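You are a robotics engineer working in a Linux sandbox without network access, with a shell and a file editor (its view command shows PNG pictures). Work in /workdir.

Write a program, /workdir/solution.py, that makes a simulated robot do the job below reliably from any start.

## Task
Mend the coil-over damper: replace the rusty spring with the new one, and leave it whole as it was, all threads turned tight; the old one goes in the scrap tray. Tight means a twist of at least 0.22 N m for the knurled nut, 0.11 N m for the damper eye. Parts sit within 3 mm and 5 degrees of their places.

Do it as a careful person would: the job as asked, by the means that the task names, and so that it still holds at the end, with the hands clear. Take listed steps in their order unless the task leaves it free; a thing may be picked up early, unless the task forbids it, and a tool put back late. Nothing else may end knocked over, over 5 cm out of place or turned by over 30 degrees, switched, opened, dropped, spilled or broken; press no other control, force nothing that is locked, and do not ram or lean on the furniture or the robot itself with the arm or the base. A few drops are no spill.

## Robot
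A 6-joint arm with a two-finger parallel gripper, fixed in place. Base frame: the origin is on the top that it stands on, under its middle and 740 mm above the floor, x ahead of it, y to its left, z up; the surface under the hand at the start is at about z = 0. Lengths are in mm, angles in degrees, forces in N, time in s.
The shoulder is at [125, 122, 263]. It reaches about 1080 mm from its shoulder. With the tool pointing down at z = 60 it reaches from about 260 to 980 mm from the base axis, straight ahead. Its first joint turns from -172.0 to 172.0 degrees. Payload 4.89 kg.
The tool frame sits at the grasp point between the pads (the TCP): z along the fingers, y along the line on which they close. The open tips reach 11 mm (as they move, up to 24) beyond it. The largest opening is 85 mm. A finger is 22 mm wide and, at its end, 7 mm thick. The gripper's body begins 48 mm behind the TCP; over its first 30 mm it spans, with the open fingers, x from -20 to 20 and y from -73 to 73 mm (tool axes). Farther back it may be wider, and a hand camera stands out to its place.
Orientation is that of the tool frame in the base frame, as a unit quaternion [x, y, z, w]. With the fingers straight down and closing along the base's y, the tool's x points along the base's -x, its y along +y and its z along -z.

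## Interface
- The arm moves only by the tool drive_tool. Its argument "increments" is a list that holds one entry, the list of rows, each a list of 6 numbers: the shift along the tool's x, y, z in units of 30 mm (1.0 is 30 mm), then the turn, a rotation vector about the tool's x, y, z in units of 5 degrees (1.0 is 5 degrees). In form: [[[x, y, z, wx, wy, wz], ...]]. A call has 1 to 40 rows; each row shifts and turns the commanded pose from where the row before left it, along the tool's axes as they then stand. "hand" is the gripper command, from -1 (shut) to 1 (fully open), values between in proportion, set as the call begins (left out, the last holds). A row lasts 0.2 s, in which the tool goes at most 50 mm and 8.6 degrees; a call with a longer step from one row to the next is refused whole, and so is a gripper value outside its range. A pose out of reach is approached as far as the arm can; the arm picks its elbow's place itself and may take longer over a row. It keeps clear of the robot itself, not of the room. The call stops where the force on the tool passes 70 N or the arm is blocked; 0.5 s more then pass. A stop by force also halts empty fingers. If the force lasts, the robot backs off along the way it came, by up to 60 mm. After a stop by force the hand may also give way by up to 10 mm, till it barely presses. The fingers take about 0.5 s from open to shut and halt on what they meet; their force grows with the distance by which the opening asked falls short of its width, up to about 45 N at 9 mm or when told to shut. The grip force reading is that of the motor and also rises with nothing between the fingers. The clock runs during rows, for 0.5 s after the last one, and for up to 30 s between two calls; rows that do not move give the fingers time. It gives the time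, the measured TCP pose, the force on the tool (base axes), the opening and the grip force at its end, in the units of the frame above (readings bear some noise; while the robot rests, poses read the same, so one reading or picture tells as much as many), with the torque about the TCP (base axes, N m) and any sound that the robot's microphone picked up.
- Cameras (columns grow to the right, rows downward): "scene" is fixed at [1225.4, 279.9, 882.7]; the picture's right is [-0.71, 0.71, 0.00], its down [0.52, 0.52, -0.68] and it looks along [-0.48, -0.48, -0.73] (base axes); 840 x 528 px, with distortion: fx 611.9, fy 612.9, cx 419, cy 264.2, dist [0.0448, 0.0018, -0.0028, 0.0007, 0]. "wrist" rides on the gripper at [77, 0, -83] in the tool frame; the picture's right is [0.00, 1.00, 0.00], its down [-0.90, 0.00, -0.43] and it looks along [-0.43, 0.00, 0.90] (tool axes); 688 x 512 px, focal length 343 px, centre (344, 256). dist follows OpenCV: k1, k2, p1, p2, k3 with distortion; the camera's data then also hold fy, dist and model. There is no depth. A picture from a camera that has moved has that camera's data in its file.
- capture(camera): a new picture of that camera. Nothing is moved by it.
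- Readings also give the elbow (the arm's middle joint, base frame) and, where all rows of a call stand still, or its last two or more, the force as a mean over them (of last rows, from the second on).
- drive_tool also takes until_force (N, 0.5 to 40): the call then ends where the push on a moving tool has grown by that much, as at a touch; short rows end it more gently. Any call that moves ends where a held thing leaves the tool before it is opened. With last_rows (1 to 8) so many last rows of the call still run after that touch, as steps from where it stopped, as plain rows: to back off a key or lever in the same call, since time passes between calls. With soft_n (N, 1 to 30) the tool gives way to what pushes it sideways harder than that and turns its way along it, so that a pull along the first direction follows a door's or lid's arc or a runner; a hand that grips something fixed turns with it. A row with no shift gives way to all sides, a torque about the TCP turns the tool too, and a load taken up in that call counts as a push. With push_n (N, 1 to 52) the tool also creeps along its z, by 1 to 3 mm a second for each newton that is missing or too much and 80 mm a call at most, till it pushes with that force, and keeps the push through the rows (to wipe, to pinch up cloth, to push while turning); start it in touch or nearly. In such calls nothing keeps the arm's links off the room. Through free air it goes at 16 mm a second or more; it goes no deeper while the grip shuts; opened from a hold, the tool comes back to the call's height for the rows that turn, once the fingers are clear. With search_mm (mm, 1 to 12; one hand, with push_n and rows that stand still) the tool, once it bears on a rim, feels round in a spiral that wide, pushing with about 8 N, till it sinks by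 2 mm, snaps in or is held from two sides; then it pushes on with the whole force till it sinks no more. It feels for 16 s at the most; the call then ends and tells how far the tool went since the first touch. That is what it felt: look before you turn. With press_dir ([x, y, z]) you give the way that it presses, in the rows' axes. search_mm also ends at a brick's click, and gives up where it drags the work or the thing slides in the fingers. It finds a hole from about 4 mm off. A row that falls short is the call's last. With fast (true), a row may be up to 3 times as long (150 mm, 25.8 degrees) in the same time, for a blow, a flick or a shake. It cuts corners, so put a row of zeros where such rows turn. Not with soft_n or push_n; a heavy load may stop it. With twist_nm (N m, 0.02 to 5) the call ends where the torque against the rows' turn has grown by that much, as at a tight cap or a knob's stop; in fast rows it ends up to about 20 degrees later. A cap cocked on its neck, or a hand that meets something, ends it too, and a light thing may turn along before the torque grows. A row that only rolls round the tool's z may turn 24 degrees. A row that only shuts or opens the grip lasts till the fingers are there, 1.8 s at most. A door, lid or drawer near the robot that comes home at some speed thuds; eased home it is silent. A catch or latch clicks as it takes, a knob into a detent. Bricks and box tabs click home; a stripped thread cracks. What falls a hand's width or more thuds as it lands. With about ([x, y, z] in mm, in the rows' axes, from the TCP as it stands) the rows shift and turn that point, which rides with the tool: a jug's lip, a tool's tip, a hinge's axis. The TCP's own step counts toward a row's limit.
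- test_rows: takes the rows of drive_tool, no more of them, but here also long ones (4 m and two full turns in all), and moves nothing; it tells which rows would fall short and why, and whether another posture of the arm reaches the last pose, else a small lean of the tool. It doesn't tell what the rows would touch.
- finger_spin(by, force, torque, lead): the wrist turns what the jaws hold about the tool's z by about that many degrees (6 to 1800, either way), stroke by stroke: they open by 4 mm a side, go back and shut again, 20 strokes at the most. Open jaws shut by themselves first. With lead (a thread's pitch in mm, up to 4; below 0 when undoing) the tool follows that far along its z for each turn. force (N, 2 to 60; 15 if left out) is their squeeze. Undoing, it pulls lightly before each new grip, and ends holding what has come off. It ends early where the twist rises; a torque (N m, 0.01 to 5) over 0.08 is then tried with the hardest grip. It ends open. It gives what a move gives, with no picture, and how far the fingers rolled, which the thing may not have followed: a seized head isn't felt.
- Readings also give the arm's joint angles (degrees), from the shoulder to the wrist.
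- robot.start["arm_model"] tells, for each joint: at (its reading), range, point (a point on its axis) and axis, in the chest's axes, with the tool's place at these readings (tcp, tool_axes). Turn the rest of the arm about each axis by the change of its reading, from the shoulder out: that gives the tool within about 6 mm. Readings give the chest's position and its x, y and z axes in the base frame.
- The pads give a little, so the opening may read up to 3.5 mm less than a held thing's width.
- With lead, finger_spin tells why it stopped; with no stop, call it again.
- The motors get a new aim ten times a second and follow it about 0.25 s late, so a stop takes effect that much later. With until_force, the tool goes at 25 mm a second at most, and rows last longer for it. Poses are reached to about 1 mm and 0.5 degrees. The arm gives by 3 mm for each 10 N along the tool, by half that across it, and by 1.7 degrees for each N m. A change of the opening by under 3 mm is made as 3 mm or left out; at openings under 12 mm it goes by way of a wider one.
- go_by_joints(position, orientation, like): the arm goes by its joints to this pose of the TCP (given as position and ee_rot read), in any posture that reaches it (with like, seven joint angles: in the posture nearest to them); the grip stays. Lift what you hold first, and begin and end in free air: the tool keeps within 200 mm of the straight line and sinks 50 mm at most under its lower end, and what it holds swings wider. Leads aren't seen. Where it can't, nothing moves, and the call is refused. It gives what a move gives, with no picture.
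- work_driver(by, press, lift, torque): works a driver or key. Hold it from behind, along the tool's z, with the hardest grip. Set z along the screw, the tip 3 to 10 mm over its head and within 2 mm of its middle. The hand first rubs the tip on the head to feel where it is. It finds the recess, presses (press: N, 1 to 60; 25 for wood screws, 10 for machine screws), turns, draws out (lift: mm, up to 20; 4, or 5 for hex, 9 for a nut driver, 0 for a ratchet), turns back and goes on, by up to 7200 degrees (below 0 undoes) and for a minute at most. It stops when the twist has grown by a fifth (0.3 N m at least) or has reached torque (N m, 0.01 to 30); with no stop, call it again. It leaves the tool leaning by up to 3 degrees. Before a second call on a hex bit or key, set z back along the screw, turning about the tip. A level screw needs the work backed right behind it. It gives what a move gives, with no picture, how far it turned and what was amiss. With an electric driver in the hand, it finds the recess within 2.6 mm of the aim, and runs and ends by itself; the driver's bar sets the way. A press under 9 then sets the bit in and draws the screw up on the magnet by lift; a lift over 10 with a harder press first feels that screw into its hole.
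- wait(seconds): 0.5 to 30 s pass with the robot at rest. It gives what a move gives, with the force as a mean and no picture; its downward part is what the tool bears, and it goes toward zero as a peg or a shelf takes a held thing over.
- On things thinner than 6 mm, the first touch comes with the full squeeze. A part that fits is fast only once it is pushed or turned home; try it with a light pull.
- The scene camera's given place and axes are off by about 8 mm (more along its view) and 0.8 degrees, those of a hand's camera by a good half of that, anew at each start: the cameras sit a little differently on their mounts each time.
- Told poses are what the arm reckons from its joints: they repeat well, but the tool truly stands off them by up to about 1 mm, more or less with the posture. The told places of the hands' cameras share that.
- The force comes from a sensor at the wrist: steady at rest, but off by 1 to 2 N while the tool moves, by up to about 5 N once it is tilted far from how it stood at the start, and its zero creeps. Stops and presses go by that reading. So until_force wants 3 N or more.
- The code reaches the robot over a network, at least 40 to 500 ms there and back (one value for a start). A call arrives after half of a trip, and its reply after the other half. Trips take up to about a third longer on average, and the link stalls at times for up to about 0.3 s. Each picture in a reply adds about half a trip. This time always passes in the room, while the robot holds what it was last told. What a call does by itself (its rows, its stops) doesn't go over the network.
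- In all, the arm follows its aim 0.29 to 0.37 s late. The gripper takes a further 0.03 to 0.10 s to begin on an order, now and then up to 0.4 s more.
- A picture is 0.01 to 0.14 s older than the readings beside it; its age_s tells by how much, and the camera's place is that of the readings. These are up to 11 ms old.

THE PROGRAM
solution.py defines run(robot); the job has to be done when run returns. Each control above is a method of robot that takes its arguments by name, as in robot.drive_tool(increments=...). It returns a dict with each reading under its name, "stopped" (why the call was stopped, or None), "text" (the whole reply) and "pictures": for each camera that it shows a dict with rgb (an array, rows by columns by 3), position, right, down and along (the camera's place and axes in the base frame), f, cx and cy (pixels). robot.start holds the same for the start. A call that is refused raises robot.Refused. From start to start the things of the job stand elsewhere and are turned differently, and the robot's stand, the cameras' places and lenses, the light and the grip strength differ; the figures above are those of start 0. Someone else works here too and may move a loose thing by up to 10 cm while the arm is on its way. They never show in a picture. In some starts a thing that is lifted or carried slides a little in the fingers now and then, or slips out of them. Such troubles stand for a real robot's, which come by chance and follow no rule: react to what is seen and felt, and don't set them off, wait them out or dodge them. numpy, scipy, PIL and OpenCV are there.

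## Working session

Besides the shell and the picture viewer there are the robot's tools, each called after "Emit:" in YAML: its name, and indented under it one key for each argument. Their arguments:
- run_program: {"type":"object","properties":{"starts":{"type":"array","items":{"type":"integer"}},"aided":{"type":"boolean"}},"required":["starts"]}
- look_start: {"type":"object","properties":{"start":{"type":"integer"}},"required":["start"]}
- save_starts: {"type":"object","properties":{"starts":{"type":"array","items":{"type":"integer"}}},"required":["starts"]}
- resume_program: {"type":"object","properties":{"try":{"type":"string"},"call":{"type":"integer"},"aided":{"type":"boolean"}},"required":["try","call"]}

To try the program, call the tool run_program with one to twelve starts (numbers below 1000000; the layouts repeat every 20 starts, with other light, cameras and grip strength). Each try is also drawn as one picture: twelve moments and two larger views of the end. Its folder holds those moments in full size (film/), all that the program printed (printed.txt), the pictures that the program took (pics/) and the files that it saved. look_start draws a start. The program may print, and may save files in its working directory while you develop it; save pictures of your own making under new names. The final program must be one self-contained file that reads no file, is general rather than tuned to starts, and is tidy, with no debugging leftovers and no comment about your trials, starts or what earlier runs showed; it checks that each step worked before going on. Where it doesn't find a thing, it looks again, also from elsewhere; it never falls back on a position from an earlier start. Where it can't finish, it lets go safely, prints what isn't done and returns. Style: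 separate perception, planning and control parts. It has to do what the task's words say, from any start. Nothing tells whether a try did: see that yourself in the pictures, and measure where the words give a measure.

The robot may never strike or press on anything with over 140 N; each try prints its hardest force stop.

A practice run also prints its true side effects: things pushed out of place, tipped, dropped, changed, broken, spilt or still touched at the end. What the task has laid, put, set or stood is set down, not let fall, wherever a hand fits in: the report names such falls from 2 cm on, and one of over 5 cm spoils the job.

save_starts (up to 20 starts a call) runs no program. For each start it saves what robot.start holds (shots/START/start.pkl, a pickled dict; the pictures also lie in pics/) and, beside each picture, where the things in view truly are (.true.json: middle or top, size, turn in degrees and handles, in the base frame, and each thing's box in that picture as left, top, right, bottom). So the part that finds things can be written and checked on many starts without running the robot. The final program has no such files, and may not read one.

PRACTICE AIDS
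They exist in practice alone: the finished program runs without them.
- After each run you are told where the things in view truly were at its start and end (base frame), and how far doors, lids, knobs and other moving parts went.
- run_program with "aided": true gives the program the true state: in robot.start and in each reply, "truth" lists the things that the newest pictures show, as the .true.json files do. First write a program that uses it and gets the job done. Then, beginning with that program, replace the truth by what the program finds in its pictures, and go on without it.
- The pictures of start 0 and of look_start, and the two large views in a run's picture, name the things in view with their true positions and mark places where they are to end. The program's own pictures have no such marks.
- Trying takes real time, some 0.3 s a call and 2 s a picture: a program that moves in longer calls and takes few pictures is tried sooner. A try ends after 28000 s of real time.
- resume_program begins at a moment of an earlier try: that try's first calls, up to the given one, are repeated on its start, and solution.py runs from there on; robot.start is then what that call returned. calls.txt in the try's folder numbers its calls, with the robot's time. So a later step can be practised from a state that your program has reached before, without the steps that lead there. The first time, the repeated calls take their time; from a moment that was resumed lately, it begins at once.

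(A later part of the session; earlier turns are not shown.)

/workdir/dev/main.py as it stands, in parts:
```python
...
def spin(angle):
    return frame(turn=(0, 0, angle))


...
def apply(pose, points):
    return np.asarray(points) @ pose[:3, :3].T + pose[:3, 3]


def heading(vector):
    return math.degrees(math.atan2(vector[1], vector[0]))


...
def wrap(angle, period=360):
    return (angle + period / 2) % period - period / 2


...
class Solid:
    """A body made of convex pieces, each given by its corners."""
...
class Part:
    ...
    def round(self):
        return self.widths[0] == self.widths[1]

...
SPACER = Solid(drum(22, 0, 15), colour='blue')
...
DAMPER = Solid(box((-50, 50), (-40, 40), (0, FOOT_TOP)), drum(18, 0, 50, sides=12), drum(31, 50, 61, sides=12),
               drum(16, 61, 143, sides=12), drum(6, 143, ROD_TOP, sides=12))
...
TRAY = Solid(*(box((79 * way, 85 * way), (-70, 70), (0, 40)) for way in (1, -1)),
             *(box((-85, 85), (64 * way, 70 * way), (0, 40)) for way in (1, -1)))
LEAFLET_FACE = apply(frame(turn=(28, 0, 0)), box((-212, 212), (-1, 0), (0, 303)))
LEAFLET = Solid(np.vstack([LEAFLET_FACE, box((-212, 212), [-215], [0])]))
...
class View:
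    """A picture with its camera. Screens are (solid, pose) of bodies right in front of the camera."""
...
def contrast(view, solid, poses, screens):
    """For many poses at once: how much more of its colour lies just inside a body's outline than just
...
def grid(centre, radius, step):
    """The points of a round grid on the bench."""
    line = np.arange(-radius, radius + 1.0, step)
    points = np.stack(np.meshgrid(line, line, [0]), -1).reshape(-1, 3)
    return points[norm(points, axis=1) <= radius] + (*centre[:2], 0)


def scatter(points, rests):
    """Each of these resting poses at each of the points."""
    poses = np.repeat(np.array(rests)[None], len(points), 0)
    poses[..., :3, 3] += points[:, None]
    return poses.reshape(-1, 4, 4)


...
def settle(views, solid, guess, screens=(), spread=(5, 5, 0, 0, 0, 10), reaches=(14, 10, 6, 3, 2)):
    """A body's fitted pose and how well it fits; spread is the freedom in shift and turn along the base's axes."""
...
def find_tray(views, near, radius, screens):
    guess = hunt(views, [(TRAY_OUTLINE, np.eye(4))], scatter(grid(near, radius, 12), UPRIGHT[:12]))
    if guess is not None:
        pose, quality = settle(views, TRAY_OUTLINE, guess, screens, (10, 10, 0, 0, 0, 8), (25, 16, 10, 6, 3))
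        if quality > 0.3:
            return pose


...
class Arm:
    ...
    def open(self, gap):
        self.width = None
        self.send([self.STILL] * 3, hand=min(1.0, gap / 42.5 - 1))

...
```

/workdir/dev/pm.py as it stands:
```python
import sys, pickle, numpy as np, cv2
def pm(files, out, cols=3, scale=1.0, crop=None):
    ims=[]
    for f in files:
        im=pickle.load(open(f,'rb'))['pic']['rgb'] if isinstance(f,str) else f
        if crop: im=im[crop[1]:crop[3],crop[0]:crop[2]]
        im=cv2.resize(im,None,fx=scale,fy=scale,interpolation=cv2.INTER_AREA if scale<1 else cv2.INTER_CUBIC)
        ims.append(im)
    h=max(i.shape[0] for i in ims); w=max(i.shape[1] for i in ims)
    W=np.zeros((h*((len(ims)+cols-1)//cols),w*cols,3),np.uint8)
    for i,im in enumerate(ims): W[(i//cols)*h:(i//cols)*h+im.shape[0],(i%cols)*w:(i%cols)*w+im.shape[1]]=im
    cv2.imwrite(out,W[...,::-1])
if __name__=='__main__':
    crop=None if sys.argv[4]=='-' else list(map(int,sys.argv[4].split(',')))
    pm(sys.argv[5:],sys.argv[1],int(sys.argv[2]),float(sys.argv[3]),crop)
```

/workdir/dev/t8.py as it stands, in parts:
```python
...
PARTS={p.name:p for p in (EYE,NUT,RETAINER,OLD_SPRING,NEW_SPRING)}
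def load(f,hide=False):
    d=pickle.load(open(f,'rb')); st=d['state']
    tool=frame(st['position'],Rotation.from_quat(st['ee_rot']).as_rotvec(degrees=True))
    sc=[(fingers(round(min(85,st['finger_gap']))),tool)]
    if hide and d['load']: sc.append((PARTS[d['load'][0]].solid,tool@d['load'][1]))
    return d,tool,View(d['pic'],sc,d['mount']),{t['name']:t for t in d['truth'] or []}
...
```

Emit:
run_program:
  starts: [3,5,17,10,11,12,13,14]
  aided: true

```text
start 3: the program ran to its end; ended at 1236 s after 530 calls; force stops 0; side effects: none; picture: runs/013_start3/film.png
truly, at the start (base frame, mm): new spring middle [688.0, -204.0, 45.0], turned 62.0 degrees; spring retainer middle [810.0, -205.0, 154.0], turned 180.0 degrees; knurled nut middle [810.0, -205.0, 167.0], turned -180.0 degrees; damper eye middle [810.0, -205.0, 194.0], turned 180.0 degrees; rusty spring middle [810.0, -205.0, 107.0], turned 180.0 degrees; scrap tray top [1030.0, -205.0, 4.0], turned 180.0 degrees
truly, at the end (base frame, mm): new spring middle [812.0, -205.0, 107.0], turned 47.0 degrees; spring retainer middle [810.0, -205.0, 154.0], turned 165.0 degrees; knurled nut middle [810.0, -205.0, 167.0], turned 62.0 degrees; damper eye middle [810.0, -205.0, 194.0], turned 0.0 degrees; rusty spring middle [1044.0, -206.0, 49.0], turned 122.0 degrees
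DROP damper eye 216
Setback: the part slipped out of the fingers.
DROP rusty spring 146
Setback: the part slipped out of the fingers.
Setback: the part slipped out of the fingers.
Setback: the rusty spring has slid too far in the fingers.
Setback: the part slipped out of the fingers.
Setback: the rusty spring cannot be brought there as it is held.
DROP knurled nut 238
Setback: the part slipped out of the fingers.
The damper is mended and the rusty spring is in the scrap tray.

start 5: the program ran to its end; ended at 543 s after 271 calls; force stops 0; side effects: damper rusty was dropped, not set down; picture: runs/013_start5/film.png
truly, at the start (base frame, mm): new spring middle [680.0, -186.0, 45.0], turned 88.0 degrees; spring retainer middle [810.0, -155.0, 154.0], turned 180.0 degrees; knurled nut middle [810.0, -155.0, 167.0], turned -180.0 degrees; damper eye middle [810.0, -155.0, 194.0], turned 180.0 degrees; rusty spring middle [810.0, -155.0, 107.0], turned 180.0 degrees; scrap tray top [1030.0, -155.0, 4.0], turned 180.0 degrees
truly, at the end (base frame, mm): new spring middle [680.0, -186.0, 45.0], turned 88.0 degrees; spring retainer middle [802.0, 23.0, 8.0], turned 122.0 degrees; knurled nut middle [786.0, -102.0, 10.0], turned 82.0 degrees; damper eye middle [650.0, -45.0, 21.0], turned -180.0 degrees; rusty spring middle [1125.0, -90.0, 29.0], turned -166.0 degrees; scrap tray top [1076.0, -146.0, 4.0], turned 178.0 degrees
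DROP knurled nut 175
Setback: the part slipped out of the fingers.
Setback: the part slipped out of the fingers.
DROP rusty spring 215
Setback: the part slipped out of the fingers.
Setback: the rusty spring cannot be gripped where it is.
Setback: the rusty spring cannot be gripped where it is.
Setback: the rusty spring cannot be gripped where it is.
Setback: the rusty spring cannot be gripped where it is.
Setback: the rusty spring cannot be gripped where it is.
Setback: the rusty spring cannot be gripped where it is.
Setback: the rusty spring cannot be gripped where it is.
Stopped: the rusty spring cannot be gripped where it is. Not done: put the rusty spring in the scrap tray; fit the new spring; fit the spring retainer; fit the knurled nut; fit the damper eye.

start 17: the program ran to its end; ended at 819 s after 451 calls; force stops 0; side effects: none; picture: runs/013_start17/film.png
truly, at the start (base frame, mm): new spring middle [317.0, -496.0, 45.0], turned -144.0 degrees; spring retainer middle [463.0, -682.0, 154.0], turned 135.0 degrees; knurled nut middle [463.0, -682.0, 167.0], turned 135.0 degrees; damper eye middle [463.0, -682.0, 194.0], turned 135.0 degrees; rusty spring middle [463.0, -682.0, 107.0], turned 135.0 degrees; scrap tray top [619.0, -838.0, 4.0], turned 135.0 degrees
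truly, at the end (base frame, mm): new spring middle [462.0, -681.0, 107.0], turned -149.0 degrees; spring retainer middle [463.0, -682.0, 154.0], turned 47.0 degrees; knurled nut middle [463.0, -682.0, 167.0], turned -127.0 degrees; damper eye middle [463.0, -682.0, 194.0], turned 134.0 degrees; rusty spring middle [616.0, -841.0, 49.0], turned -132.0 degrees
DROP knurled nut 219
Setback: the part slipped out of the fingers.
DROP spring retainer 216
Setback: the part slipped out of the fingers.
DROP rusty spring 230
Setback: the part slipped out of the fingers.
The damper is mended and the rusty spring is in the scrap tray.

start 10: the program ran to its end; ended at 1936 s after 723 calls; force stops 0; side effects: damper rusty was dropped, not set down; picture: runs/013_start10/film.png
truly, at the start (base frame, mm): new spring middle [602.0, -58.0, 45.0], turned 106.0 degrees; spring retainer middle [810.0, -155.0, 154.0], turned 180.0 degrees; knurled nut middle [810.0, -155.0, 167.0], turned -180.0 degrees; damper eye middle [810.0, -155.0, 194.0], turned 180.0 degrees; rusty spring middle [810.0, -155.0, 107.0], turned 180.0 degrees; scrap tray top [1030.0, -155.0, 4.0], turned 180.0 degrees
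truly, at the end (base frame, mm): new spring middle [602.0, -58.0, 45.0], turned 106.0 degrees; spring retainer middle [594.0, -131.0, 8.0], turned -40.0 degrees; knurled nut middle [687.0, -42.0, 5.0], turned 150.0 degrees; damper eye middle [551.0, -108.0, 9.0], turned 68.0 degrees; rusty spring middle [951.0, -186.0, 26.0], turned -78.0 degrees; scrap tray top [1065.0, -152.0, 4.0], turned -179.0 degrees
DROP damper eye 206
Setback: the part slipped out of the fingers.
DROP knurled nut 120
Setback: the part slipped out of the fingers.
DROP spring retainer 99
Setback: the part slipped out of the fingers.
DROP rusty spring 231
Setback: the part slipped out of the fingers.
Setback: the rusty spring is not to be seen.
Setback: the rusty spring is not to be seen.
Setback: the rusty spring is not to be seen.
Setback: the rusty spring is not to be seen.
Setback: the rusty spring is not to be seen.
Setback: the rusty spring is not to be seen.
Setback: the rusty spring is not to be seen.
Stopped: the rusty spring is not to be seen. Not done: put the rusty spring in the scrap tray; fit the new spring; fit the spring retainer; fit the knurled nut; fit the damper eye.

start 11: the program ran to its end; ended at 844 s after 455 calls; force stops 0; side effects: none; picture: runs/013_start11/film.png
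truly, at the start (base frame, mm): new spring middle [747.0, -263.0, 45.0], turned 128.0 degrees; spring retainer middle [810.0, -155.0, 154.0], turned 180.0 degrees; knurled nut middle [810.0, -155.0, 167.0], turned -180.0 degrees; damper eye middle [810.0, -155.0, 194.0], turned 180.0 degrees; rusty spring middle [810.0, -155.0, 107.0], turned 180.0 degrees; scrap tray top [1030.0, -155.0, 4.0], turned 180.0 degrees
truly, at the end (base frame, mm): new spring middle [811.0, -156.0, 107.0], turned 133.0 degrees; spring retainer middle [810.0, -155.0, 154.0], turned 165.0 degrees; knurled nut middle [810.0, -155.0, 167.0], turned -118.0 degrees; damper eye middle [810.0, -155.0, 194.0], turned -6.0 degrees; rusty spring middle [1007.0, -157.0, 49.0], turned 179.0 degrees
DROP knurled nut 241
Setback: the part slipped out of the fingers.
Setback: the part slipped out of the fingers.
The damper is mended and the rusty spring is in the scrap tray.

start 12: the program ran to its end; ended at 1035 s after 472 calls; force stops 0; side effects: damper spring on the floor; picture: runs/013_start12/film.png
truly, at the start (base frame, mm): new spring middle [790.0, -37.0, 45.0], turned 141.0 degrees; spring retainer middle [760.0, -155.0, 154.0], turned 180.0 degrees; knurled nut middle [760.0, -155.0, 167.0], turned -180.0 degrees; damper eye middle [760.0, -155.0, 194.0], turned 180.0 degrees; rusty spring middle [760.0, -155.0, 107.0], turned 180.0 degrees; scrap tray top [980.0, -155.0, 4.0], turned 180.0 degrees
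truly, at the end (base frame, mm): spring retainer middle [526.0, 97.0, 8.0], turned -176.0 degrees; knurled nut middle [651.0, -4.0, 5.0], turned 149.0 degrees; damper eye middle [601.0, -145.0, 21.0], turned 180.0 degrees; rusty spring middle [957.0, -162.0, 49.0], turned 30.0 degrees; scrap tray top [987.0, -154.0, 4.0], turned 178.0 degrees; leaflet middle [638.0, -373.0, 133.0], turned 171.0 degrees
DROP spring retainer 122
Setback: the part slipped out of the fingers.
DROP rusty spring 170
Setback: the part slipped out of the fingers.
DROP new spring 158
Setback: the part slipped out of the fingers.
Setback: the new spring is not to be seen.
Setback: the new spring is not to be seen.
Setback: the new spring is not to be seen.
Setback: the new spring is not to be seen.
Setback: the new spring is not to be seen.
Setback: the new spring is not to be seen.
Setback: the new spring is not to be seen.
Stopped: the new spring is not to be seen. Not done: fit the new spring; fit the spring retainer; fit the knurled nut; fit the damper eye.

start 13: the program ran to its end; ended at 860 s after 450 calls; force stops 0; side effects: none; picture: runs/013_start13/film.png
truly, at the start (base frame, mm): new spring middle [660.0, -103.0, 45.0], turned -126.0 degrees; spring retainer middle [810.0, -155.0, 154.0], turned 180.0 degrees; knurled nut middle [810.0, -155.0, 167.0], turned 180.0 degrees; damper eye middle [810.0, -155.0, 194.0], turned 180.0 degrees; rusty spring middle [810.0, -155.0, 107.0], turned 180.0 degrees; scrap tray top [1030.0, -155.0, 4.0], turned 180.0 degrees
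truly, at the end (base frame, mm): new spring middle [809.0, -155.0, 107.0], turned -140.0 degrees; spring retainer middle [810.0, -155.0, 154.0], turned -167.0 degrees; knurled nut middle [810.0, -155.0, 167.0], turned 122.0 degrees; damper eye middle [810.0, -155.0, 194.0], turned -179.0 degrees; rusty spring middle [1008.0, -155.0, 49.0], turned -179.0 degrees
DROP damper eye 181
Setback: the part slipped out of the fingers.
Setback: the part slipped out of the fingers.
DROP spring retainer 47
Setback: the part slipped out of the fingers.
DROP knurled nut 218
Setback: the part slipped out of the fingers.
The damper is mended and the rusty spring is in the scrap tray.

start 14: the program ran to its end; ended at 516 s after 254 calls; force stops 0; side effects: damper rusty was dropped, not set down; picture: runs/013_start14/film.png
truly, at the start (base frame, mm): new spring middle [667.0, -92.0, 45.0], turned 84.0 degrees; spring retainer middle [760.0, -155.0, 154.0], turned 180.0 degrees; knurled nut middle [760.0, -155.0, 167.0], turned -180.0 degrees; damper eye middle [760.0, -155.0, 194.0], turned 180.0 degrees; rusty spring middle [760.0, -155.0, 107.0], turned 180.0 degrees; scrap tray top [980.0, -155.0, 4.0], turned 180.0 degrees
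truly, at the end (base frame, mm): new spring middle [665.0, -90.0, 45.0], turned 83.0 degrees; spring retainer middle [651.0, 45.0, 8.0], turned -180.0 degrees; knurled nut middle [770.0, -5.0, 5.0], turned 127.0 degrees; damper eye middle [608.0, -182.0, 9.0], turned -40.0 degrees; rusty spring middle [1106.0, -290.0, 25.0], turned 137.0 degrees; scrap tray top [986.0, -154.0, 4.0], turned -178.0 degrees; leaflet middle [819.0, -390.0, 133.0], turned -174.0 degrees
DROP damper eye 197
Setback: the part slipped out of the fingers.
DROP rusty spring 219
Setback: the part slipped out of the fingers.
Setback: the rusty spring cannot be gripped where it is.
Setback: the rusty spring cannot be gripped where it is.
Setback: the rusty spring cannot be gripped where it is.
Setback: the rusty spring cannot be gripped where it is.
Setback: the rusty spring cannot be gripped where it is.
Setback: the rusty spring cannot be gripped where it is.
Setback: the rusty spring cannot be gripped where it is.
Stopped: the rusty spring cannot be gripped where it is. Not done: put the rusty spring in the scrap tray; fit the new spring; fit the spring retainer; fit the knurled nut; fit the damper eye.
```

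```bash
cd /workdir && for r in 013_start3 013_start5 013_start11 013_start13 011_start1 011_start15; do echo "=== $r"; grep -n -B3 '!! .*slipped' runs/$r/log.txt | grep -v '^--' | awk '/DROP/{skip=1} {print}' | cut -c1-250 | grep -i 'left\|DROP\|stopped\|slid\|leav' ; done
```

```text
=== 013_start3
106-  ** DROP damper eye foot 216 at [ 784. -183.  259.]
274-  ** DROP rusty spring foot 146 at [ 935. -205.  233.]
340-      #219 t=522.1 rows=16 {} p=[920.9, -150.4, 119.9] yaw=-52.0 lean=[7.1, -10.5] F=[-0.8, 0.5, 0.0] T=0.01 gap=0.0 ['heard: thud', 'stopped in row 6: the held thing left the tool; the commanded pose is now the measured one']
382-      #239 t=573.1 rows=19 {} p=[701.3, -38.6, 121.5] yaw=-28.3 lean=[12.0, -6.2] F=[0.5, 0.3, 0.3] T=0.0 gap=0.0 ['stopped in row 14: the held thing left the tool; the commanded pose is now the measured one']
612-  ** DROP knurled nut foot 238 at [ 811. -204.  267.]
=== 013_start5
189-  ** DROP knurled nut foot 175 at [796. -88. 203.]
262-      #181 t=350.2 rows=17 {} p=[781.4, -26.7, 152.5] yaw=-14.9 lean=[-0.3, -0.2] F=[0.1, 0.7, 0.0] T=0.02 gap=0.0 ['heard: thud', 'stopped in row 12: the held thing left the tool; the commanded pose is now the measured one']
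308-  ** DROP rusty spring foot 215 at [ 843. -154.  301.]
=== 013_start11
397-  ** DROP knurled nut foot 241 at [ 810. -155.  267.]
529-      #336 t=639.2 rows=13 {} p=[690.1, -140.6, 139.5] yaw=-1.0 lean=[0.2, -0.0] F=[0.7, -0.3, -1.1] T=-0.01 gap=0.0 ['stopped in row 4: the held thing left the tool; the commanded pose is now the measured one']
=== 013_start13
106-  ** DROP damper eye foot 181 at [ 752. -187.  223.]
232-      #165 t=325.7 rows=6 {} p=[771.6, -110.7, 233.0] yaw=-15.2 lean=[-0.2, 0.0] F=[0.2, -0.3, -0.4] T=-0.02 gap=14.4 ['heard: thud', 'stopped in row 6: the held thing left the tool; the commanded pose is now the measured one']
365-  ** DROP spring retainer foot 47 at [814. 110.  76.]
449-  ** DROP knurled nut foot 218 at [ 811. -155.  244.]
=== 011_start1
259-      #179 t=324.8 rows=18 {} p=[808.6, -154.6, 194.0] yaw=-15.2 lean=[14.4, -4.0] F=[0.5, -0.5, -0.3] T=-0.13 gap=11.2 ['stopped in row 7: the held thing left the tool; the commanded pose is now the measured one']
=== 011_start15
259-      #179 t=363.9 rows=17 {} p=[808.1, -156.1, 247.5] yaw=-16.2 lean=[14.5, -4.4] F=[-0.5, -1.4, -0.3] T=0.07 gap=0.0 ['stopped in row 13: the held thing left the tool; the commanded pose is now the measured one']
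```

View /workdir/runs/013_start10/film.png

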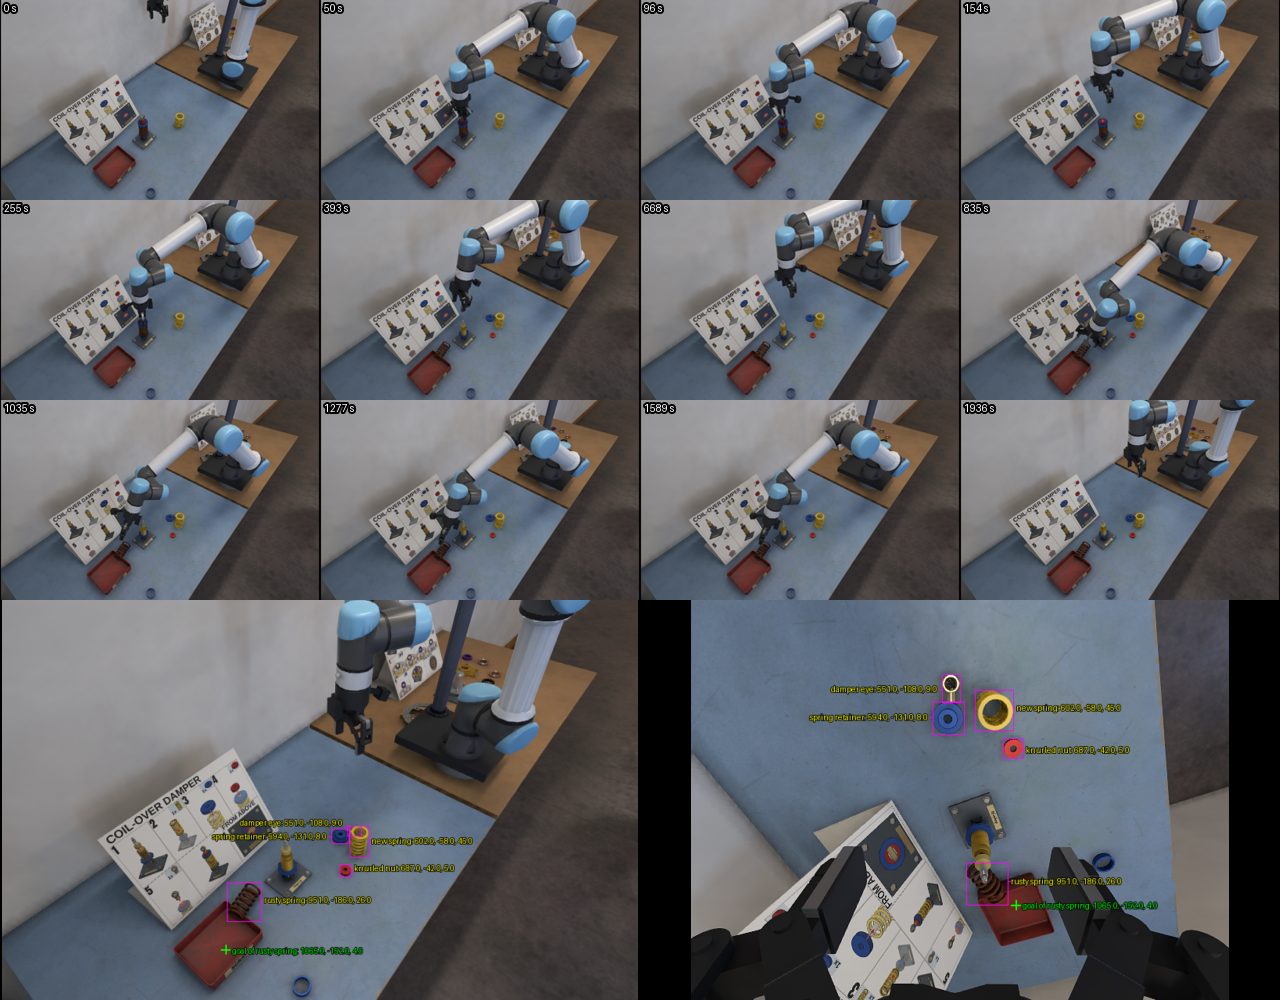

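```bash
cd /workdir && cat > dev/t14.py <<'EOF'
import sys,glob,time,re
sys.path.insert(0,'dev')
from t8 import *
sol={'damper':DAMPER,'tray':TRAY,'leaflet':LEAFLET,'spacer':SPACER,**{n:p.solid for n,p in PARTS.items()}}
sheet=Solid(LEAFLET_FACE,colour='not bench')
for r in sorted(glob.glob('runs/013*')):
    n=0
    for f in sorted(glob.glob(r+'/v*.pkl')):
        d=pickle.load(open(f,'rb'))
        if abs(d['state']['position'][2]-330)>2 or 'tray' not in d['things'] or d['load']: continue
        n+=1
        if n>6: break
        d,tool,v,T=load(f); th=d['things']
        B=lambda k:[(sol[a],p) for a,p in th.items() if a!=k]
        t=time.time(); p=find_tray([v],th['tray'][:3,3],140,B('tray'))
        tt=T.get('scrap tray'); tl=T.get('leaflet')
        out=f"{f[5:]} tray "+('None' if p is None else f"moved {np.round(p[:2,3]-th['tray'][:2,3])} err {tt and np.round(p[:2,3]-tt['top'][:2])}")
        if 'leaflet' in th:
            l,q=settle([v],sheet,th['leaflet'],B('leaflet'),(20,20,0,0,0,5),(25,25,16,10,6,3))
            mid=lambda x:apply(x,sheet.middle)[:2]
            out+=f"  leaflet q {q:.2f} moved {np.round(mid(l)-mid(th['leaflet']))} {wrap(heading(l[:,0])-heading(th['leaflet'][:,0])):.1f} now {np.round(mid(l))} {heading(l[:,0]):.1f} true {tl and (tl['centre'][:2],tl['yaw'])}"
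        print(out,round(time.time()-t,1))
EOF
python dev/t14.py
```

```text
Traceback (most recent call last):
  File "/workdir/dev/t14.py", line 17, in <module>
    out=f"{f[5:]} tray "+('None' if p is None else f"moved {np.round(p[:2,3]-th['tray'][:2,3])} err {tt and np.round(p[:2,3]-tt['top'][:2])}")
                                                                                                                             ~~^^^^^^^
KeyError: 'top'
```

```bash
cd /workdir && sed -n '274,470p' runs/013_start3/log.txt | grep -v 'measure_hold\|settle\|picture\|find_body\|transfer' | cut -c1-190 | grep -v '^      #.*rows=[0-9] \|hand' | head -80
```

```text
  ** DROP rusty spring foot 146 at [ 935. -205.  233.]
  !! scrap: the part slipped out of the fingers
== recover () at call 186
  recover() -> None [0.0s]
== scrap (rusty spring) at call 190
== inspect (rusty spring, [893.1, -216.3, 24.8]) at call 192
      #193 t=452.4 rows=20 {} p=[894.0, -216.8, 134.0] yaw=-164.7 lean=[-0.1, -0.1] F=[-0.4, 0.1, 0.6] T=0.01 gap=85.3 
      #195 t=458.9 rows=22 {} p=[893.6, -216.5, 134.2] yaw=-24.8 lean=[0.1, -0.0] F=[-0.1, -0.3, 1.0] T=0.0 gap=85.3 
  inspect(rusty spring) -> True [1.1s] TRUE [894.0, -211.0, 25.0] yaw 16.0 tilt 90 err [1.0, 0.0, -0.2]
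== rearrange (rusty spring) at call 196
== draw_out (rusty spring) at call 196
  drag(rusty spring) -> (<[895.0, -211.0, 73.2] yaw -30 lean [0.0, -0.0]>, [0.0, 50.0, 0.0]) [1.1s]
      #199 t=472.3 rows=21 {'until_force': 4} p=[895.0, -211.5, 72.8] yaw=-29.7 lean=[0.1, -0.0] F=[-0.2, -0.4, 0.8] T=-0.01 gap=2.4 ["stopped in row 21: the force on the tool changed by as 
      #201 t=479.0 rows=18 {'until_force': 12} p=[895.0, -160.1, 72.7] yaw=-29.7 lean=[0.2, -0.1] F=[0.7, -0.7, 3.3] T=0.01 gap=3.7 
  draw_out(rusty spring) -> None [1.2s]
  rearrange(rusty spring) -> None [2.1s]
      #204 t=486.3 rows=11 {} p=[802.5, -165.4, 329.1] yaw=-23.0 lean=[0.1, 0.1] F=[-0.1, 0.1, 0.0] T=0.0 gap=85.3 
== inspect (rusty spring, [894.2, -166.3, 24.8]) at call 205
      #206 t=492.3 rows=19 {} p=[893.8, -165.4, 135.3] yaw=-161.5 lean=[0.1, 0.0] F=[-0.5, 0.6, 0.9] T=-0.01 gap=85.3 
      #208 t=498.4 rows=21 {} p=[894.0, -165.5, 135.6] yaw=-21.7 lean=[0.2, 0.2] F=[0.0, -0.1, 1.1] T=0.02 gap=85.3 
  inspect(rusty spring) -> True [1.1s] TRUE [898.0, -161.0, 24.0] yaw 17.0 tilt 90 err [1.3, 0.9, 0.8]
      #211 t=506.1 rows=10 {} p=[889.6, -128.7, 82.9] yaw=-73.2 lean=[4.2, -14.4] F=[-0.1, -0.7, -0.2] T=0.02 gap=76.5 
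  recheck(rusty spring) -> 0.63 [0.0s] TRUE [898.0, -161.0, 24.0] yaw 17.0 tilt 90 err [0.9, 1.1, 0.8]
      #214 t=513.5 rows=18 {'until_force': 4} p=[889.9, -128.6, 35.5] yaw=-73.0 lean=[4.2, -14.4] F=[0.0, -0.3, 0.4] T=0.02 gap=76.5 
  recheck(rusty spring) -> 0.25 [0.1s] TRUE [898.0, -161.0, 24.0] yaw 17.0 tilt 90 err [0.7, 1.2, 0.8]
  check_hold(rusty spring) -> None [0.0s] TRUE [899.0, -161.0, 49.0] yaw 17.0 tilt 90 err [0.3, 1.0, 0.7]
  take(rusty spring) -> None [1.0s] TRUE [899.0, -161.0, 49.0] yaw 17.0 tilt 90 err [0.3, 1.0, 0.7]
  choose(rusty spring) -> <[1077.9, -204.1, 28.8] head -89.9 tilt 90.0> [0.1s] TRUE [899.0, -161.0, 49.0] yaw 17.0 tilt 90 err [0.3, 1.0, 0.7]
      #219 t=522.1 rows=16 {} p=[920.9, -150.4, 119.9] yaw=-52.0 lean=[7.1, -10.5] F=[-0.8, 0.5, 0.0] T=0.01 gap=0.0 ['heard: thud', 'stopped in row 6: the held thing left the tool; the comm
  !! carry: the part slipped out of the fingers
  !! scrap: the part slipped out of the fingers
== recover () at call 219
  recover() -> None [0.0s]
== scrap (rusty spring) at call 223
== inspect (rusty spring, [940.5, -120.6, 24.8]) at call 225
      #226 t=541.8 rows=19 {} p=[940.7, -119.6, 133.5] yaw=121.8 lean=[-0.0, -0.0] F=[0.1, -0.4, 0.8] T=0.01 gap=85.3 
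      #228 t=547.6 rows=19 {} p=[940.5, -119.7, 133.6] yaw=-18.2 lean=[0.1, -0.1] F=[0.2, 0.1, 0.3] T=0.03 gap=85.3 
  inspect(rusty spring) -> True [1.1s] TRUE [938.0, -118.0, 25.0] yaw -163.0 tilt 90 err [1.0, 1.0, -0.2]
      #231 t=555.2 rows=10 {} p=[936.6, -109.3, 81.8] yaw=-72.0 lean=[4.7, -14.4] F=[-0.1, -0.6, 0.5] T=0.02 gap=76.5 
  recheck(rusty spring) -> 0.12 [0.1s] TRUE [938.0, -118.0, 25.0] yaw -163.0 tilt 90 err [1.0, 1.0, -0.2]
      #234 t=562.4 rows=17 {'until_force': 4} p=[936.7, -109.3, 34.0] yaw=-72.0 lean=[4.7, -14.2] F=[-0.3, -0.6, 0.8] T=0.0 gap=76.5 
  recheck(rusty spring) -> 0.64 [0.0s] TRUE [938.0, -118.0, 25.0] yaw -163.0 tilt 90 err [0.5, 1.1, -0.2]
  !! check_hold: the rusty spring has slid too far in the fingers
  !! take: the rusty spring has slid too far in the fingers
  !! scrap: the rusty spring has slid too far in the fingers
== recover () at call 238
  choose(rusty spring) -> <[664.9, -23.9, 24.8] head -102.1 tilt 89.9> [0.0s] TRUE [938.0, -118.0, 28.0] yaw -165.0 tilt 90 err [0.3, 2.7, 3.8]
      #239 t=573.1 rows=19 {} p=[701.3, -38.6, 121.5] yaw=-28.3 lean=[12.0, -6.2] F=[0.5, 0.3, 0.3] T=0.0 gap=0.0 ['stopped in row 14: the held thing left the tool; the commanded pose is now
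  !! put_aside: the part slipped out of the fingers
  !! recover: the part slipped out of the fingers
== recover () at call 239
  recover() -> None [0.0s]
== scrap (rusty spring) at call 243
== inspect (rusty spring, [639.3, -110.9, 24.8]) at call 245
      #246 t=592.2 rows=18 {} p=[639.7, -110.8, 134.2] yaw=119.2 lean=[0.0, 0.3] F=[0.0, 0.5, 0.8] T=-0.01 gap=85.3 
      #248 t=598.0 rows=19 {} p=[639.5, -110.7, 134.0] yaw=-21.0 lean=[0.1, -0.0] F=[0.0, 0.0, 0.3] T=0.0 gap=85.3 
  inspect(rusty spring) -> True [1.0s] TRUE [642.0, -112.0, 24.0] yaw -136.0 tilt 90 err [0.7, 0.8, 0.8]
  recheck(rusty spring) -> 0.50 [0.1s] TRUE [642.0, -112.0, 24.0] yaw -136.0 tilt 90 err [0.3, 0.9, 0.8]
      #254 t=611.9 rows=18 {'until_force': 4} p=[620.0, -87.9, 34.6] yaw=-46.1 lean=[10.4, -10.8] F=[0.2, 0.1, -0.2] T=0.01 gap=76.2 
  recheck(rusty spring) -> 0.26 [0.0s] TRUE [642.0, -112.0, 24.0] yaw -136.0 tilt 90 err [0.1, 1.0, 0.8]
  check_hold(rusty spring) -> None [0.0s] TRUE [641.0, -112.0, 49.0] yaw -136.0 tilt 90 err [1.0, 0.9, 0.3]
  take(rusty spring) -> None [0.6s] TRUE [641.0, -112.0, 49.0] yaw -136.0 tilt 90 err [1.0, 0.9, 0.3]
  choose(rusty spring) -> <[1077.9, -204.1, 28.8] head -89.9 tilt 90.0> [0.1s] TRUE [641.0, -112.0, 49.0] yaw -136.0 tilt 90 err [1.0, 0.9, 0.3]
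      #259 t=624.7 rows=26 {} p=[1001.6, -205.1, 115.4] yaw=0.1 lean=[13.7, -0.2] F=[0.2, -0.2, -1.6] T=0.04 gap=49.0 
  check_hold(rusty spring) -> None [0.0s] TRUE [1033.0, -206.0, 105.0] yaw -89.0 tilt 91 err [0.4, 0.8, -0.3]
  check_hold(rusty spring) -> None [0.0s] TRUE [1033.0, -206.0, 80.0] yaw -89.0 tilt 91 err [-0.1, 0.9, 0.3]
  carry(rusty spring) -> None [0.6s] TRUE [1034.0, -206.0, 80.0] yaw -89.0 tilt 91 err [-0.4, 0.7, 0.7]
  find_tray(rusty spring) -> <[1066.6, -205.5, 0.0] head 2.5 tilt 0.0> [0.1s]
  tray_moved(rusty spring) -> True [0.1s] TRUE [1034.0, -206.0, 80.0] yaw -89.0 tilt 91 err [-0.4, 0.7, 0.7]
  !! choose: the rusty spring cannot be brought there as it is held
  !! scrap: the rusty spring cannot be brought there as it is held
== recover () at call 264
  choose(rusty spring) -> <[665.9, -14.4, 24.8] head -89.9 tilt 90.0> [0.0s] TRUE [1034.0, -206.0, 80.0] yaw -89.0 tilt 91 err [-0.4, 0.7, 0.7]
      #265 t=637.4 rows=25 {} p=[588.8, -15.2, 74.7] yaw=0.1 lean=[14.1, 0.0] F=[-0.3, 0.4, -1.7] T=0.0 gap=49.0 
      #266 t=641.2 rows=13 {'until_force': 4} p=[589.6, -15.6, 41.1] yaw=0.1 lean=[14.1, 0.0] F=[0.1, 0.5, -1.6] T=0.0 gap=49.0 
      #267 t=643.4 rows=30 {'until_force': 3} p=[589.7, -15.5, 38.9] yaw=-0.0 lean=[14.3, 0.0] F=[0.1, 0.2, -1.2] T=-0.01 gap=49.0 ["stopped in row 6: the force on the tool changed by as muc
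  lower(rusty spring) -> True [0.0s] TRUE [621.0, -16.0, 27.0] yaw -87.0 tilt 93 err [0.2, 0.6, 1.5] foot 3.7
  put_aside() -> None [0.3s]
  recover() -> None [0.3s]
== scrap (rusty spring) at call 269
```

```bash
cd /workdir && sed -i "s/tt\['top'\]/tt.get('top',tt.get('centre'))/" dev/t14.py && python dev/t14.py; grep -n '#21[5-9] \|#23[5-9] \|#25[5-9] ' runs/013_start3/log.txt | cut -c1-170
```

```text
013_start10/v011.pkl tray moved [2. 0.] err [ 4. -1.]  leaflet q 0.95 moved [-1. -0.] 0.4 now [ 912. -365.] 1.8 true ([912.0, -386.0], -178.0) 0.1
013_start10/v016.pkl tray moved [2. 0.] err [ 3. -2.]  leaflet q 0.00 moved [0. 0.] 0.0 now [ 913. -365.] 1.4 true ([912.0, -386.0], -178.0) 0.1
013_start10/v020.pkl tray moved [ 1. -1.] err [ 2. -3.]  leaflet q 0.71 moved [-3. -1.] 0.5 now [ 910. -366.] 1.9 true None 0.1
013_start10/v026.pkl tray moved [3. 0.] err [ 4. -2.]  leaflet q 0.60 moved [-2. -1.] 0.5 now [ 912. -365.] 2.0 true ([912.0, -386.0], -178.0) 0.1
013_start10/v032.pkl tray moved [37.  3.] err [ 3. -2.]  leaflet q 0.97 moved [-2. -0.] 0.4 now [ 912. -365.] 1.8 true ([912.0, -386.0], -178.0) 0.1
013_start10/v037.pkl tray moved [36.  2.] err [ 3. -2.]  leaflet q 0.00 moved [0. 0.] 0.0 now [ 913. -365.] 1.4 true ([912.0, -386.0], -178.0) 0.1
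013_start11/v047.pkl tray moved [1. 0.] err [ 0. -1.]  leaflet q 1.00 moved [ 5. -5.] 0.2 now [ 783. -429.] 2.0 true ([785.0, -451.0], -178.0) 0.1
013_start11/v057.pkl tray moved [-0. -1.] err [-1. -2.]  leaflet q 0.92 moved [ 6. -6.] 0.2 now [ 784. -430.] 2.0 true ([785.0, -451.0], -178.0) 0.1
013_start12/v021.pkl tray moved [ 1. -3.] err [ 1. -3.]  leaflet q 1.00 moved [-2. -6.] 0.0 now [ 642. -352.] -9.3 true None 0.1
013_start12/v022.pkl tray None  leaflet q 0.00 moved [0. 0.] 0.0 now [ 645. -346.] -9.3 true None 0.0
013_start12/v028.pkl tray moved [8. 2.] err [-1.  1.]  leaflet q 0.89 moved [-4. -5.] -0.0 now [ 641. -351.] -9.3 true ([638.0, -373.0], 171.0) 0.1
013_start12/v033.pkl tray moved [8. 2.] err [-1.  1.]  leaflet q 1.00 moved [-6. -3.] 0.1 now [ 639. -349.] -9.2 true ([638.0, -373.0], 171.0) 0.1
013_start12/v038.pkl tray moved [9. 3.] err [0. 1.]  leaflet q 0.85 moved [-4. -5.] 0.1 now [ 641. -351.] -9.2 true ([638.0, -373.0], 171.0) 0.1
013_start12/v043.pkl tray moved [8. 3.] err [-1.  1.]  leaflet q 0.94 moved [-4. -4.] -0.1 now [ 641. -350.] -9.4 true ([638.0, -373.0], 171.0) 0.1
013_start13/v011.pkl tray moved [1. 1.] err [2. 2.]  leaflet q 0.96 moved [-2. -5.] -0.1 now [ 831. -424.] 9.2 true ([832.0, -446.0], -171.0) 0.1
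013_start13/v021.pkl tray moved [0. 0.] err [2. 1.]  leaflet q 1.00 moved [-2. -6.] -0.1 now [ 831. -424.] 9.1 true ([832.0, -446.0], -171.0) 0.1
013_start13/v041.pkl tray moved [2. 0.] err [3. 1.]  leaflet q 1.00 moved [-2. -6.] -0.6 now [ 831. -425.] 8.7 true None 0.1
013_start13/v053.pkl tray moved [1. 0.] err [2. 1.]  leaflet q 1.00 moved [-2. -6.] -0.1 now [ 830. -424.] 9.1 true ([832.0, -446.0], -171.0) 0.1
013_start14/v011.pkl tray moved [1. 0.] err [ 2. -0.]  leaflet q 0.92 moved [-1.  6.] 0.3 now [ 820. -361.] 6.9 true ([821.0, -383.0], -173.0) 0.1
013_start14/v027.pkl tray moved [6. 1.] err [ 2. -1.]  leaflet q 0.89 moved [-3. -1.] -1.4 now [ 818. -367.] 5.3 true ([819.0, -390.0], -174.0) 0.1
013_start14/v030.pkl tray moved [7. 1.] err [ 3. -0.]  leaflet q 0.83 moved [-3.  0.] -1.3 now [ 818. -366.] 5.3 true ([819.0, -390.0], -174.0) 0.1
013_start14/v033.pkl tray moved [7. 1.] err [ 3. -1.]  leaflet q 0.83 moved [-3.  0.] -1.3 now [ 818. -366.] 5.3 true ([819.0, -390.0], -174.0) 0.1
013_start14/v036.pkl tray moved [7. 1.] err [ 3. -1.]  leaflet q 0.84 moved [-3.  0.] -1.3 now [ 819. -367.] 5.3 true ([819.0, -390.0], -174.0) 0.1
013_start14/v039.pkl tray moved [7. 1.] err [ 3. -1.]  leaflet q 0.83 moved [-3.  0.] -1.3 now [ 818. -367.] 5.3 true ([819.0, -390.0], -174.0) 0.1
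013_start17/v015.pkl tray moved [ 2. -1.] err [-2. -3.]  leaflet q 0.44 moved [15. -9.] -0.1 now [ 889. -687.] -46.5 true ([387.0, -927.0], 147.0) 0.1
013_start17/v021.pkl tray moved [ 1. -1.] err [-3. -4.]  leaflet q 0.35 moved [5. 1.] 0.6 now [ 878. -678.] -45.8 true ([387.0, -927.0], 147.0) 0.1
013_start17/v026.pkl tray moved [-0.  0.] err [-4. -3.]  leaflet q 0.87 moved [4. 4.] -0.3 now [ 878. -675.] -46.7 true ([358.0, -957.0], 154.0) 0.1
013_start17/v032.pkl tray moved [ 1. -1.] err [-2. -4.]  leaflet q 0.40 moved [14. -7.] -0.1 now [ 888. -686.] -46.5 true ([358.0, -957.0], 154.0) 0.1
013_start17/v055.pkl tray moved [ 2. -1.] err [-2. -4.]  leaflet q 0.00 moved [0. 0.] 0.0 now [ 874. -679.] -46.4 true ([358.0, -957.0], 154.0) 0.1
013_start3/v011.pkl tray moved [ 1. -0.] err [4. 1.]  leaflet q 0.96 moved [ 6. -6.] 0.3 now [ 862. -389.] -4.6 true ([856.0, -412.0], 175.0) 0.1
013_start3/v027.pkl tray moved [31. -1.] err [3. 1.]  leaflet q 0.96 moved [ 5. -6.] 0.3 now [ 861. -389.] -4.6 true ([856.0, -412.0], 175.0) 0.1
013_start3/v030.pkl tray moved [32. -1.] err [4. 1.]  leaflet q 0.97 moved [ 6. -7.] 0.3 now [ 862. -389.] -4.6 true ([856.0, -412.0], 175.0) 0.1
013_start3/v036.pkl tray moved [34. -1.] err [4. 1.]  leaflet q 1.00 moved [ 5. -7.] 0.2 now [ 861. -389.] -4.6 true ([856.0, -412.0], 175.0) 0.1
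013_start3/v042.pkl tray moved [36. -2.] err [ 5. -0.]  leaflet q 0.51 moved [ 1. -7.] 0.2 now [ 857. -390.] -4.7 true None 0.1
013_start3/v051.pkl tray moved [  3. -10.] err [  6. -10.]  leaflet q 0.38 moved [-5. -7.] 0.2 now [ 851. -390.] -4.7 true None 0.1
013_start5/v015.pkl tray moved [ 1. -0.] err [-0.  0.]  leaflet q 1.00 moved [-3.  7.] 0.4 now [ 704. -382.] 15.2 true ([712.0, -404.0], -165.0) 0.1
013_start5/v020.pkl tray moved [ 3. -1.] err [ 2. -1.]  leaflet q 0.00 moved [0. 0.] 0.0 now [ 707. -389.] 14.9 true ([712.0, -404.0], -165.0) 0.1
013_start5/v023.pkl tray moved [ 3. -1.] err [ 3. -0.]  leaflet q 0.75 moved [-3.  6.] 0.3 now [ 704. -383.] 15.2 true ([712.0, -404.0], -165.0) 0.1
013_start5/v029.pkl tray moved [-0.  0.] err [-1.  1.]  leaflet q 1.00 moved [-4.  6.] 0.3 now [ 704. -382.] 15.1 true None 0.1
013_start5/v035.pkl tray moved [48.  9.] err [1. 1.]  leaflet q 1.00 moved [-4.  7.] 0.3 now [ 704. -382.] 15.2 true ([712.0, -404.0], -165.0) 0.1
013_start5/v038.pkl tray moved [47.  9.] err [1. 0.]  leaflet q 1.00 moved [-4.  6.] 0.3 now [ 703. -382.] 15.1 true ([712.0, -404.0], -165.0) 0.1
330:      #215 picture v034
333:      #216 t=517.1 rows=4 {'hand': -1.0} p=[889.6, -128.5, 35.7] yaw=-73.0 lean=[4.4, -14.3] F=[-0.41, -0.79, 0.48] T=0.03 gap=49.0 
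334:      #217 t=519.0 rows=4 {} p=[889.4, -128.4, 60.3] yaw=-73.0 lean=[4.4, -14.3] F=[-0.1, -0.4, -2.7] T=-0.01 gap=49.0 
335:      #218 picture v035
340:      #219 t=522.1 rows=16 {} p=[920.9, -150.4, 119.9] yaw=-52.0 lean=[7.1, -10.5] F=[-0.8, 0.5, 0.0] T=0.01 gap=0.0 ['heard: thud', 'stopped in row 6: the held thing
370:      #235 picture v040
373:      #236 t=565.7 rows=4 {'hand': -1.0} p=[936.8, -109.2, 34.1] yaw=-72.0 lean=[4.7, -14.2] F=[-0.46, -0.81, 0.42] T=0.01 gap=50.0 
374:      #237 t=568.2 rows=4 {} p=[936.5, -109.2, 58.0] yaw=-72.1 lean=[4.6, -14.2] F=[-0.2, -0.6, -3.3] T=-0.03 gap=44.9 
375:      #238 picture v041
382:      #239 t=573.1 rows=19 {} p=[701.3, -38.6, 121.5] yaw=-28.3 lean=[12.0, -6.2] F=[0.5, 0.3, 0.3] T=0.0 gap=0.0 ['stopped in row 14: the held thing left the tool; t
413:      #255 picture v046
416:      #256 t=615.0 rows=4 {'hand': -1.0} p=[619.9, -87.8, 34.9] yaw=-46.1 lean=[10.4, -10.8] F=[0.08, -0.25, 0.55] T=0.01 gap=49.0 
417:      #257 t=617.0 rows=4 {} p=[619.7, -87.9, 59.1] yaw=-46.1 lean=[10.2, -10.6] F=[0.0, -0.6, -3.0] T=0.0 gap=49.0 
418:      #258 picture v047
423:      #259 t=624.7 rows=26 {} p=[1001.6, -205.1, 115.4] yaw=0.1 lean=[13.7, -0.2] F=[0.2, -0.2, -1.6] T=0.04 gap=49.0 
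```

```bash
cd /workdir && python dev/pm.py /tmp/a.png 3 0.62 - runs/013_start17/v00[1-5].pkl runs/011_start8/v002.pkl; grep -h 'find_leaflet\|find_tray() ' -B1 runs/01[123]*/log.txt | grep -A1 settle | grep -B1 leaflet | grep settle | cut -c1-100 | tr '\n' ';' | sed 's/  settle() -> //g; s/tilt 0.0//g'
```

```text
(<[912.6, -281.4, 0.0] head 11.5 >, 0.67) [0.0s];(<[918.5, -290.9, 0.0] head 1.5 >, 0.67) [0.0s];(<[704.5, -319.4, 0.0] head 18.9 >, 0.81) [0.0s];(<[304.6, -777.6, 0.0] head -39.6 >, 0.87) [0.0s];(<[925.3, -628.9, 0.0] head -46.5 >, 0.50) [0.0s];(<[813.3, -301.6, 0.0] head -2.2 >, 0.79) [0.0s];(<[862.3, -311.4, 0.0] head -5.0 >, 0.46) [0.0s];(<[873.0, -288.1, 0.0] head -0.2 >, 0.43) [0.0s];(<[689.3, -319.2, 0.0] head 14.9 >, 0.81) [0.0s];(<[921.6, -284.5, 0.0] head 10.5 >, 0.58) [0.0s];(<[881.3, -337.5, 0.0] head 0.4 >, 0.73) [0.0s];(<[928.1, -315.9, -0.0] head -0.5 >, 0.50) [0.0s];(<[911.6, -293.1, -0.0] head 1.4 >, 0.64) [0.0s];(<[775.2, -352.1, 0.0] head 1.8 >, 0.44) [0.0s];(<[656.1, -275.4, -0.0] head -9.3 >, 0.64) [0.0s];(<[821.1, -347.9, -0.0] head 9.3 >, 0.68) [0.0s];(<[813.1, -295.5, 0.0] head 6.6 >, 0.77) [0.0s];(<[925.7, -629.4, 0.0] head -46.4 >, 0.46) [0.0s];(<[862.1, -311.1, 0.0] head -4.8 >, 0.48) [0.0s];(<[689.0, -319.4, 0.0] head 14.9 >, 0.82) [0.0s];
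```

View /tmp/a.png

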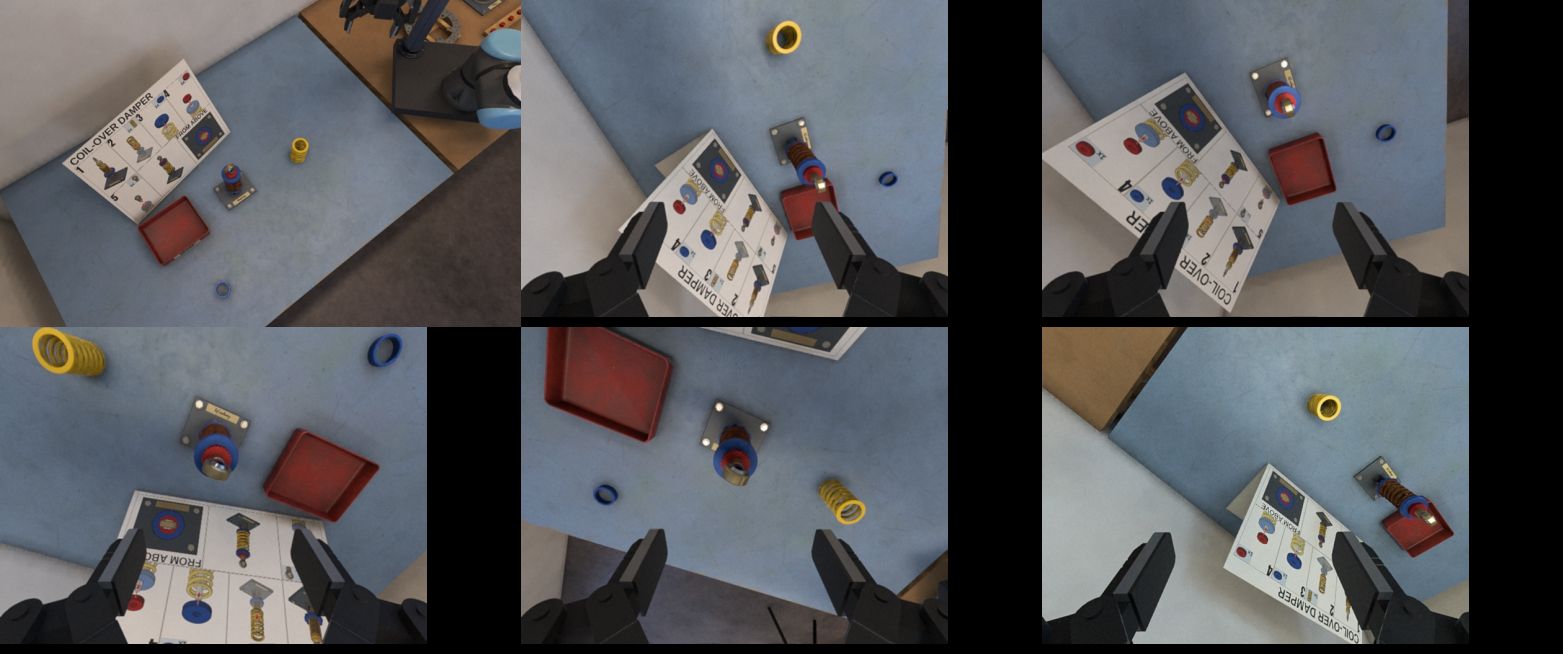

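```bash
cd /workdir && cat > dev/t15.py <<'EOF'
import sys,glob,time,re
sys.path.insert(0,'dev')
from t8 import *
white, sheet = (Solid(LEAFLET_FACE, colour=colour) for colour in ('white', 'not bench'))
seen=set()
for r in sorted(glob.glob('runs/01[0-3]*')):
    k=r.split('start')[1]
    if k in seen: continue
    seen.add(k)
    L=[load(f) for f in sorted(glob.glob(r+'/v*.pkl'))[:3]]
    T={}
    for l in L: T.update(l[3])
    if 'leaflet' not in T: print(r,'no truth'); continue
    tl=T['leaflet']; near=np.array(T['rusty spring']['centre'])
    scene=View(L[0][0]['pic']); views=[l[2] for l in L[1:]]
    poses=scatter(grid(near,520,20),[spin(y) for y in range(0,360,8)])
    mid=poses[:,:3,:3]@np.array([0,-93,0])+poses[:,:3,3]
    good=(norm(mid[:,:2]-tl['centre'][:2],axis=1)<70)&(np.abs(wrap(np.degrees(np.arctan2(poses[:,1,0],poses[:,0,0]))-tl['yaw']-180))<20)
    C=[np.array([np.hstack([contrast(v,s,poses[i:i+4000],()) for i in range(0,len(poses),4000)]) for s in (white,sheet)]) for v in [scene]+views]
    out=r[5:]
    for name,idx,doubt in (('old',[1,2],.25),('w1',[1,2],1),('s.25',[0,1,2],.25),('s1',[0,1,2],1),('scene',[0],1)):
        tot,sn=np.sum([C[i].mean(0) for i in idx],0); sc=tot/(sn+doubt*len(idx))
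        far=norm(mid[:,:2]-tl['centre'][:2],axis=1)>150
        out+=f'  {name} {sc[good].max():.2f}/{sc[~good].max():.2f}/{sc[far].max():.2f}'
    print(out,flush=True)
EOF
python dev/t15.py
```

```text
runs/010_start0 no truth
runs/010_start1 no truth
runs/010_start8 no truth
011_start15  old 0.45/0.35/0.34  w1 0.22/0.18/0.17  s.25 0.41/0.28/0.24  s1 0.22/0.16/0.13  scene 0.23/0.21/0.18
012_start17  old 0.42/0.44/0.44  w1 0.24/0.21/0.21  s.25 0.39/0.30/0.30  s1 0.23/0.15/0.15  scene 0.25/0.24/0.24
runs/012_start2 no truth
runs/012_start3 no truth
012_start4  old 0.45/0.34/0.34  w1 0.25/0.18/0.15  s.25 0.41/0.35/0.35  s1 0.24/0.16/0.15  scene 0.28/0.27/0.23
runs/012_start5 no truth
runs/012_start6 no truth
runs/012_start7 no truth
runs/012_start9 no truth
runs/013_start10 no truth
013_start11  old 0.43/0.33/0.27  w1 0.25/0.19/0.17  s.25 0.42/0.31/0.22  s1 0.24/0.17/0.13  scene 0.24/0.22/0.22
013_start12  old 0.43/0.33/0.29  w1 0.21/0.16/0.13  s.25 0.43/0.31/0.31  s1 0.22/0.15/0.13  scene 0.25/0.25/0.25
runs/013_start13 no truth
runs/013_start14 no truth
```

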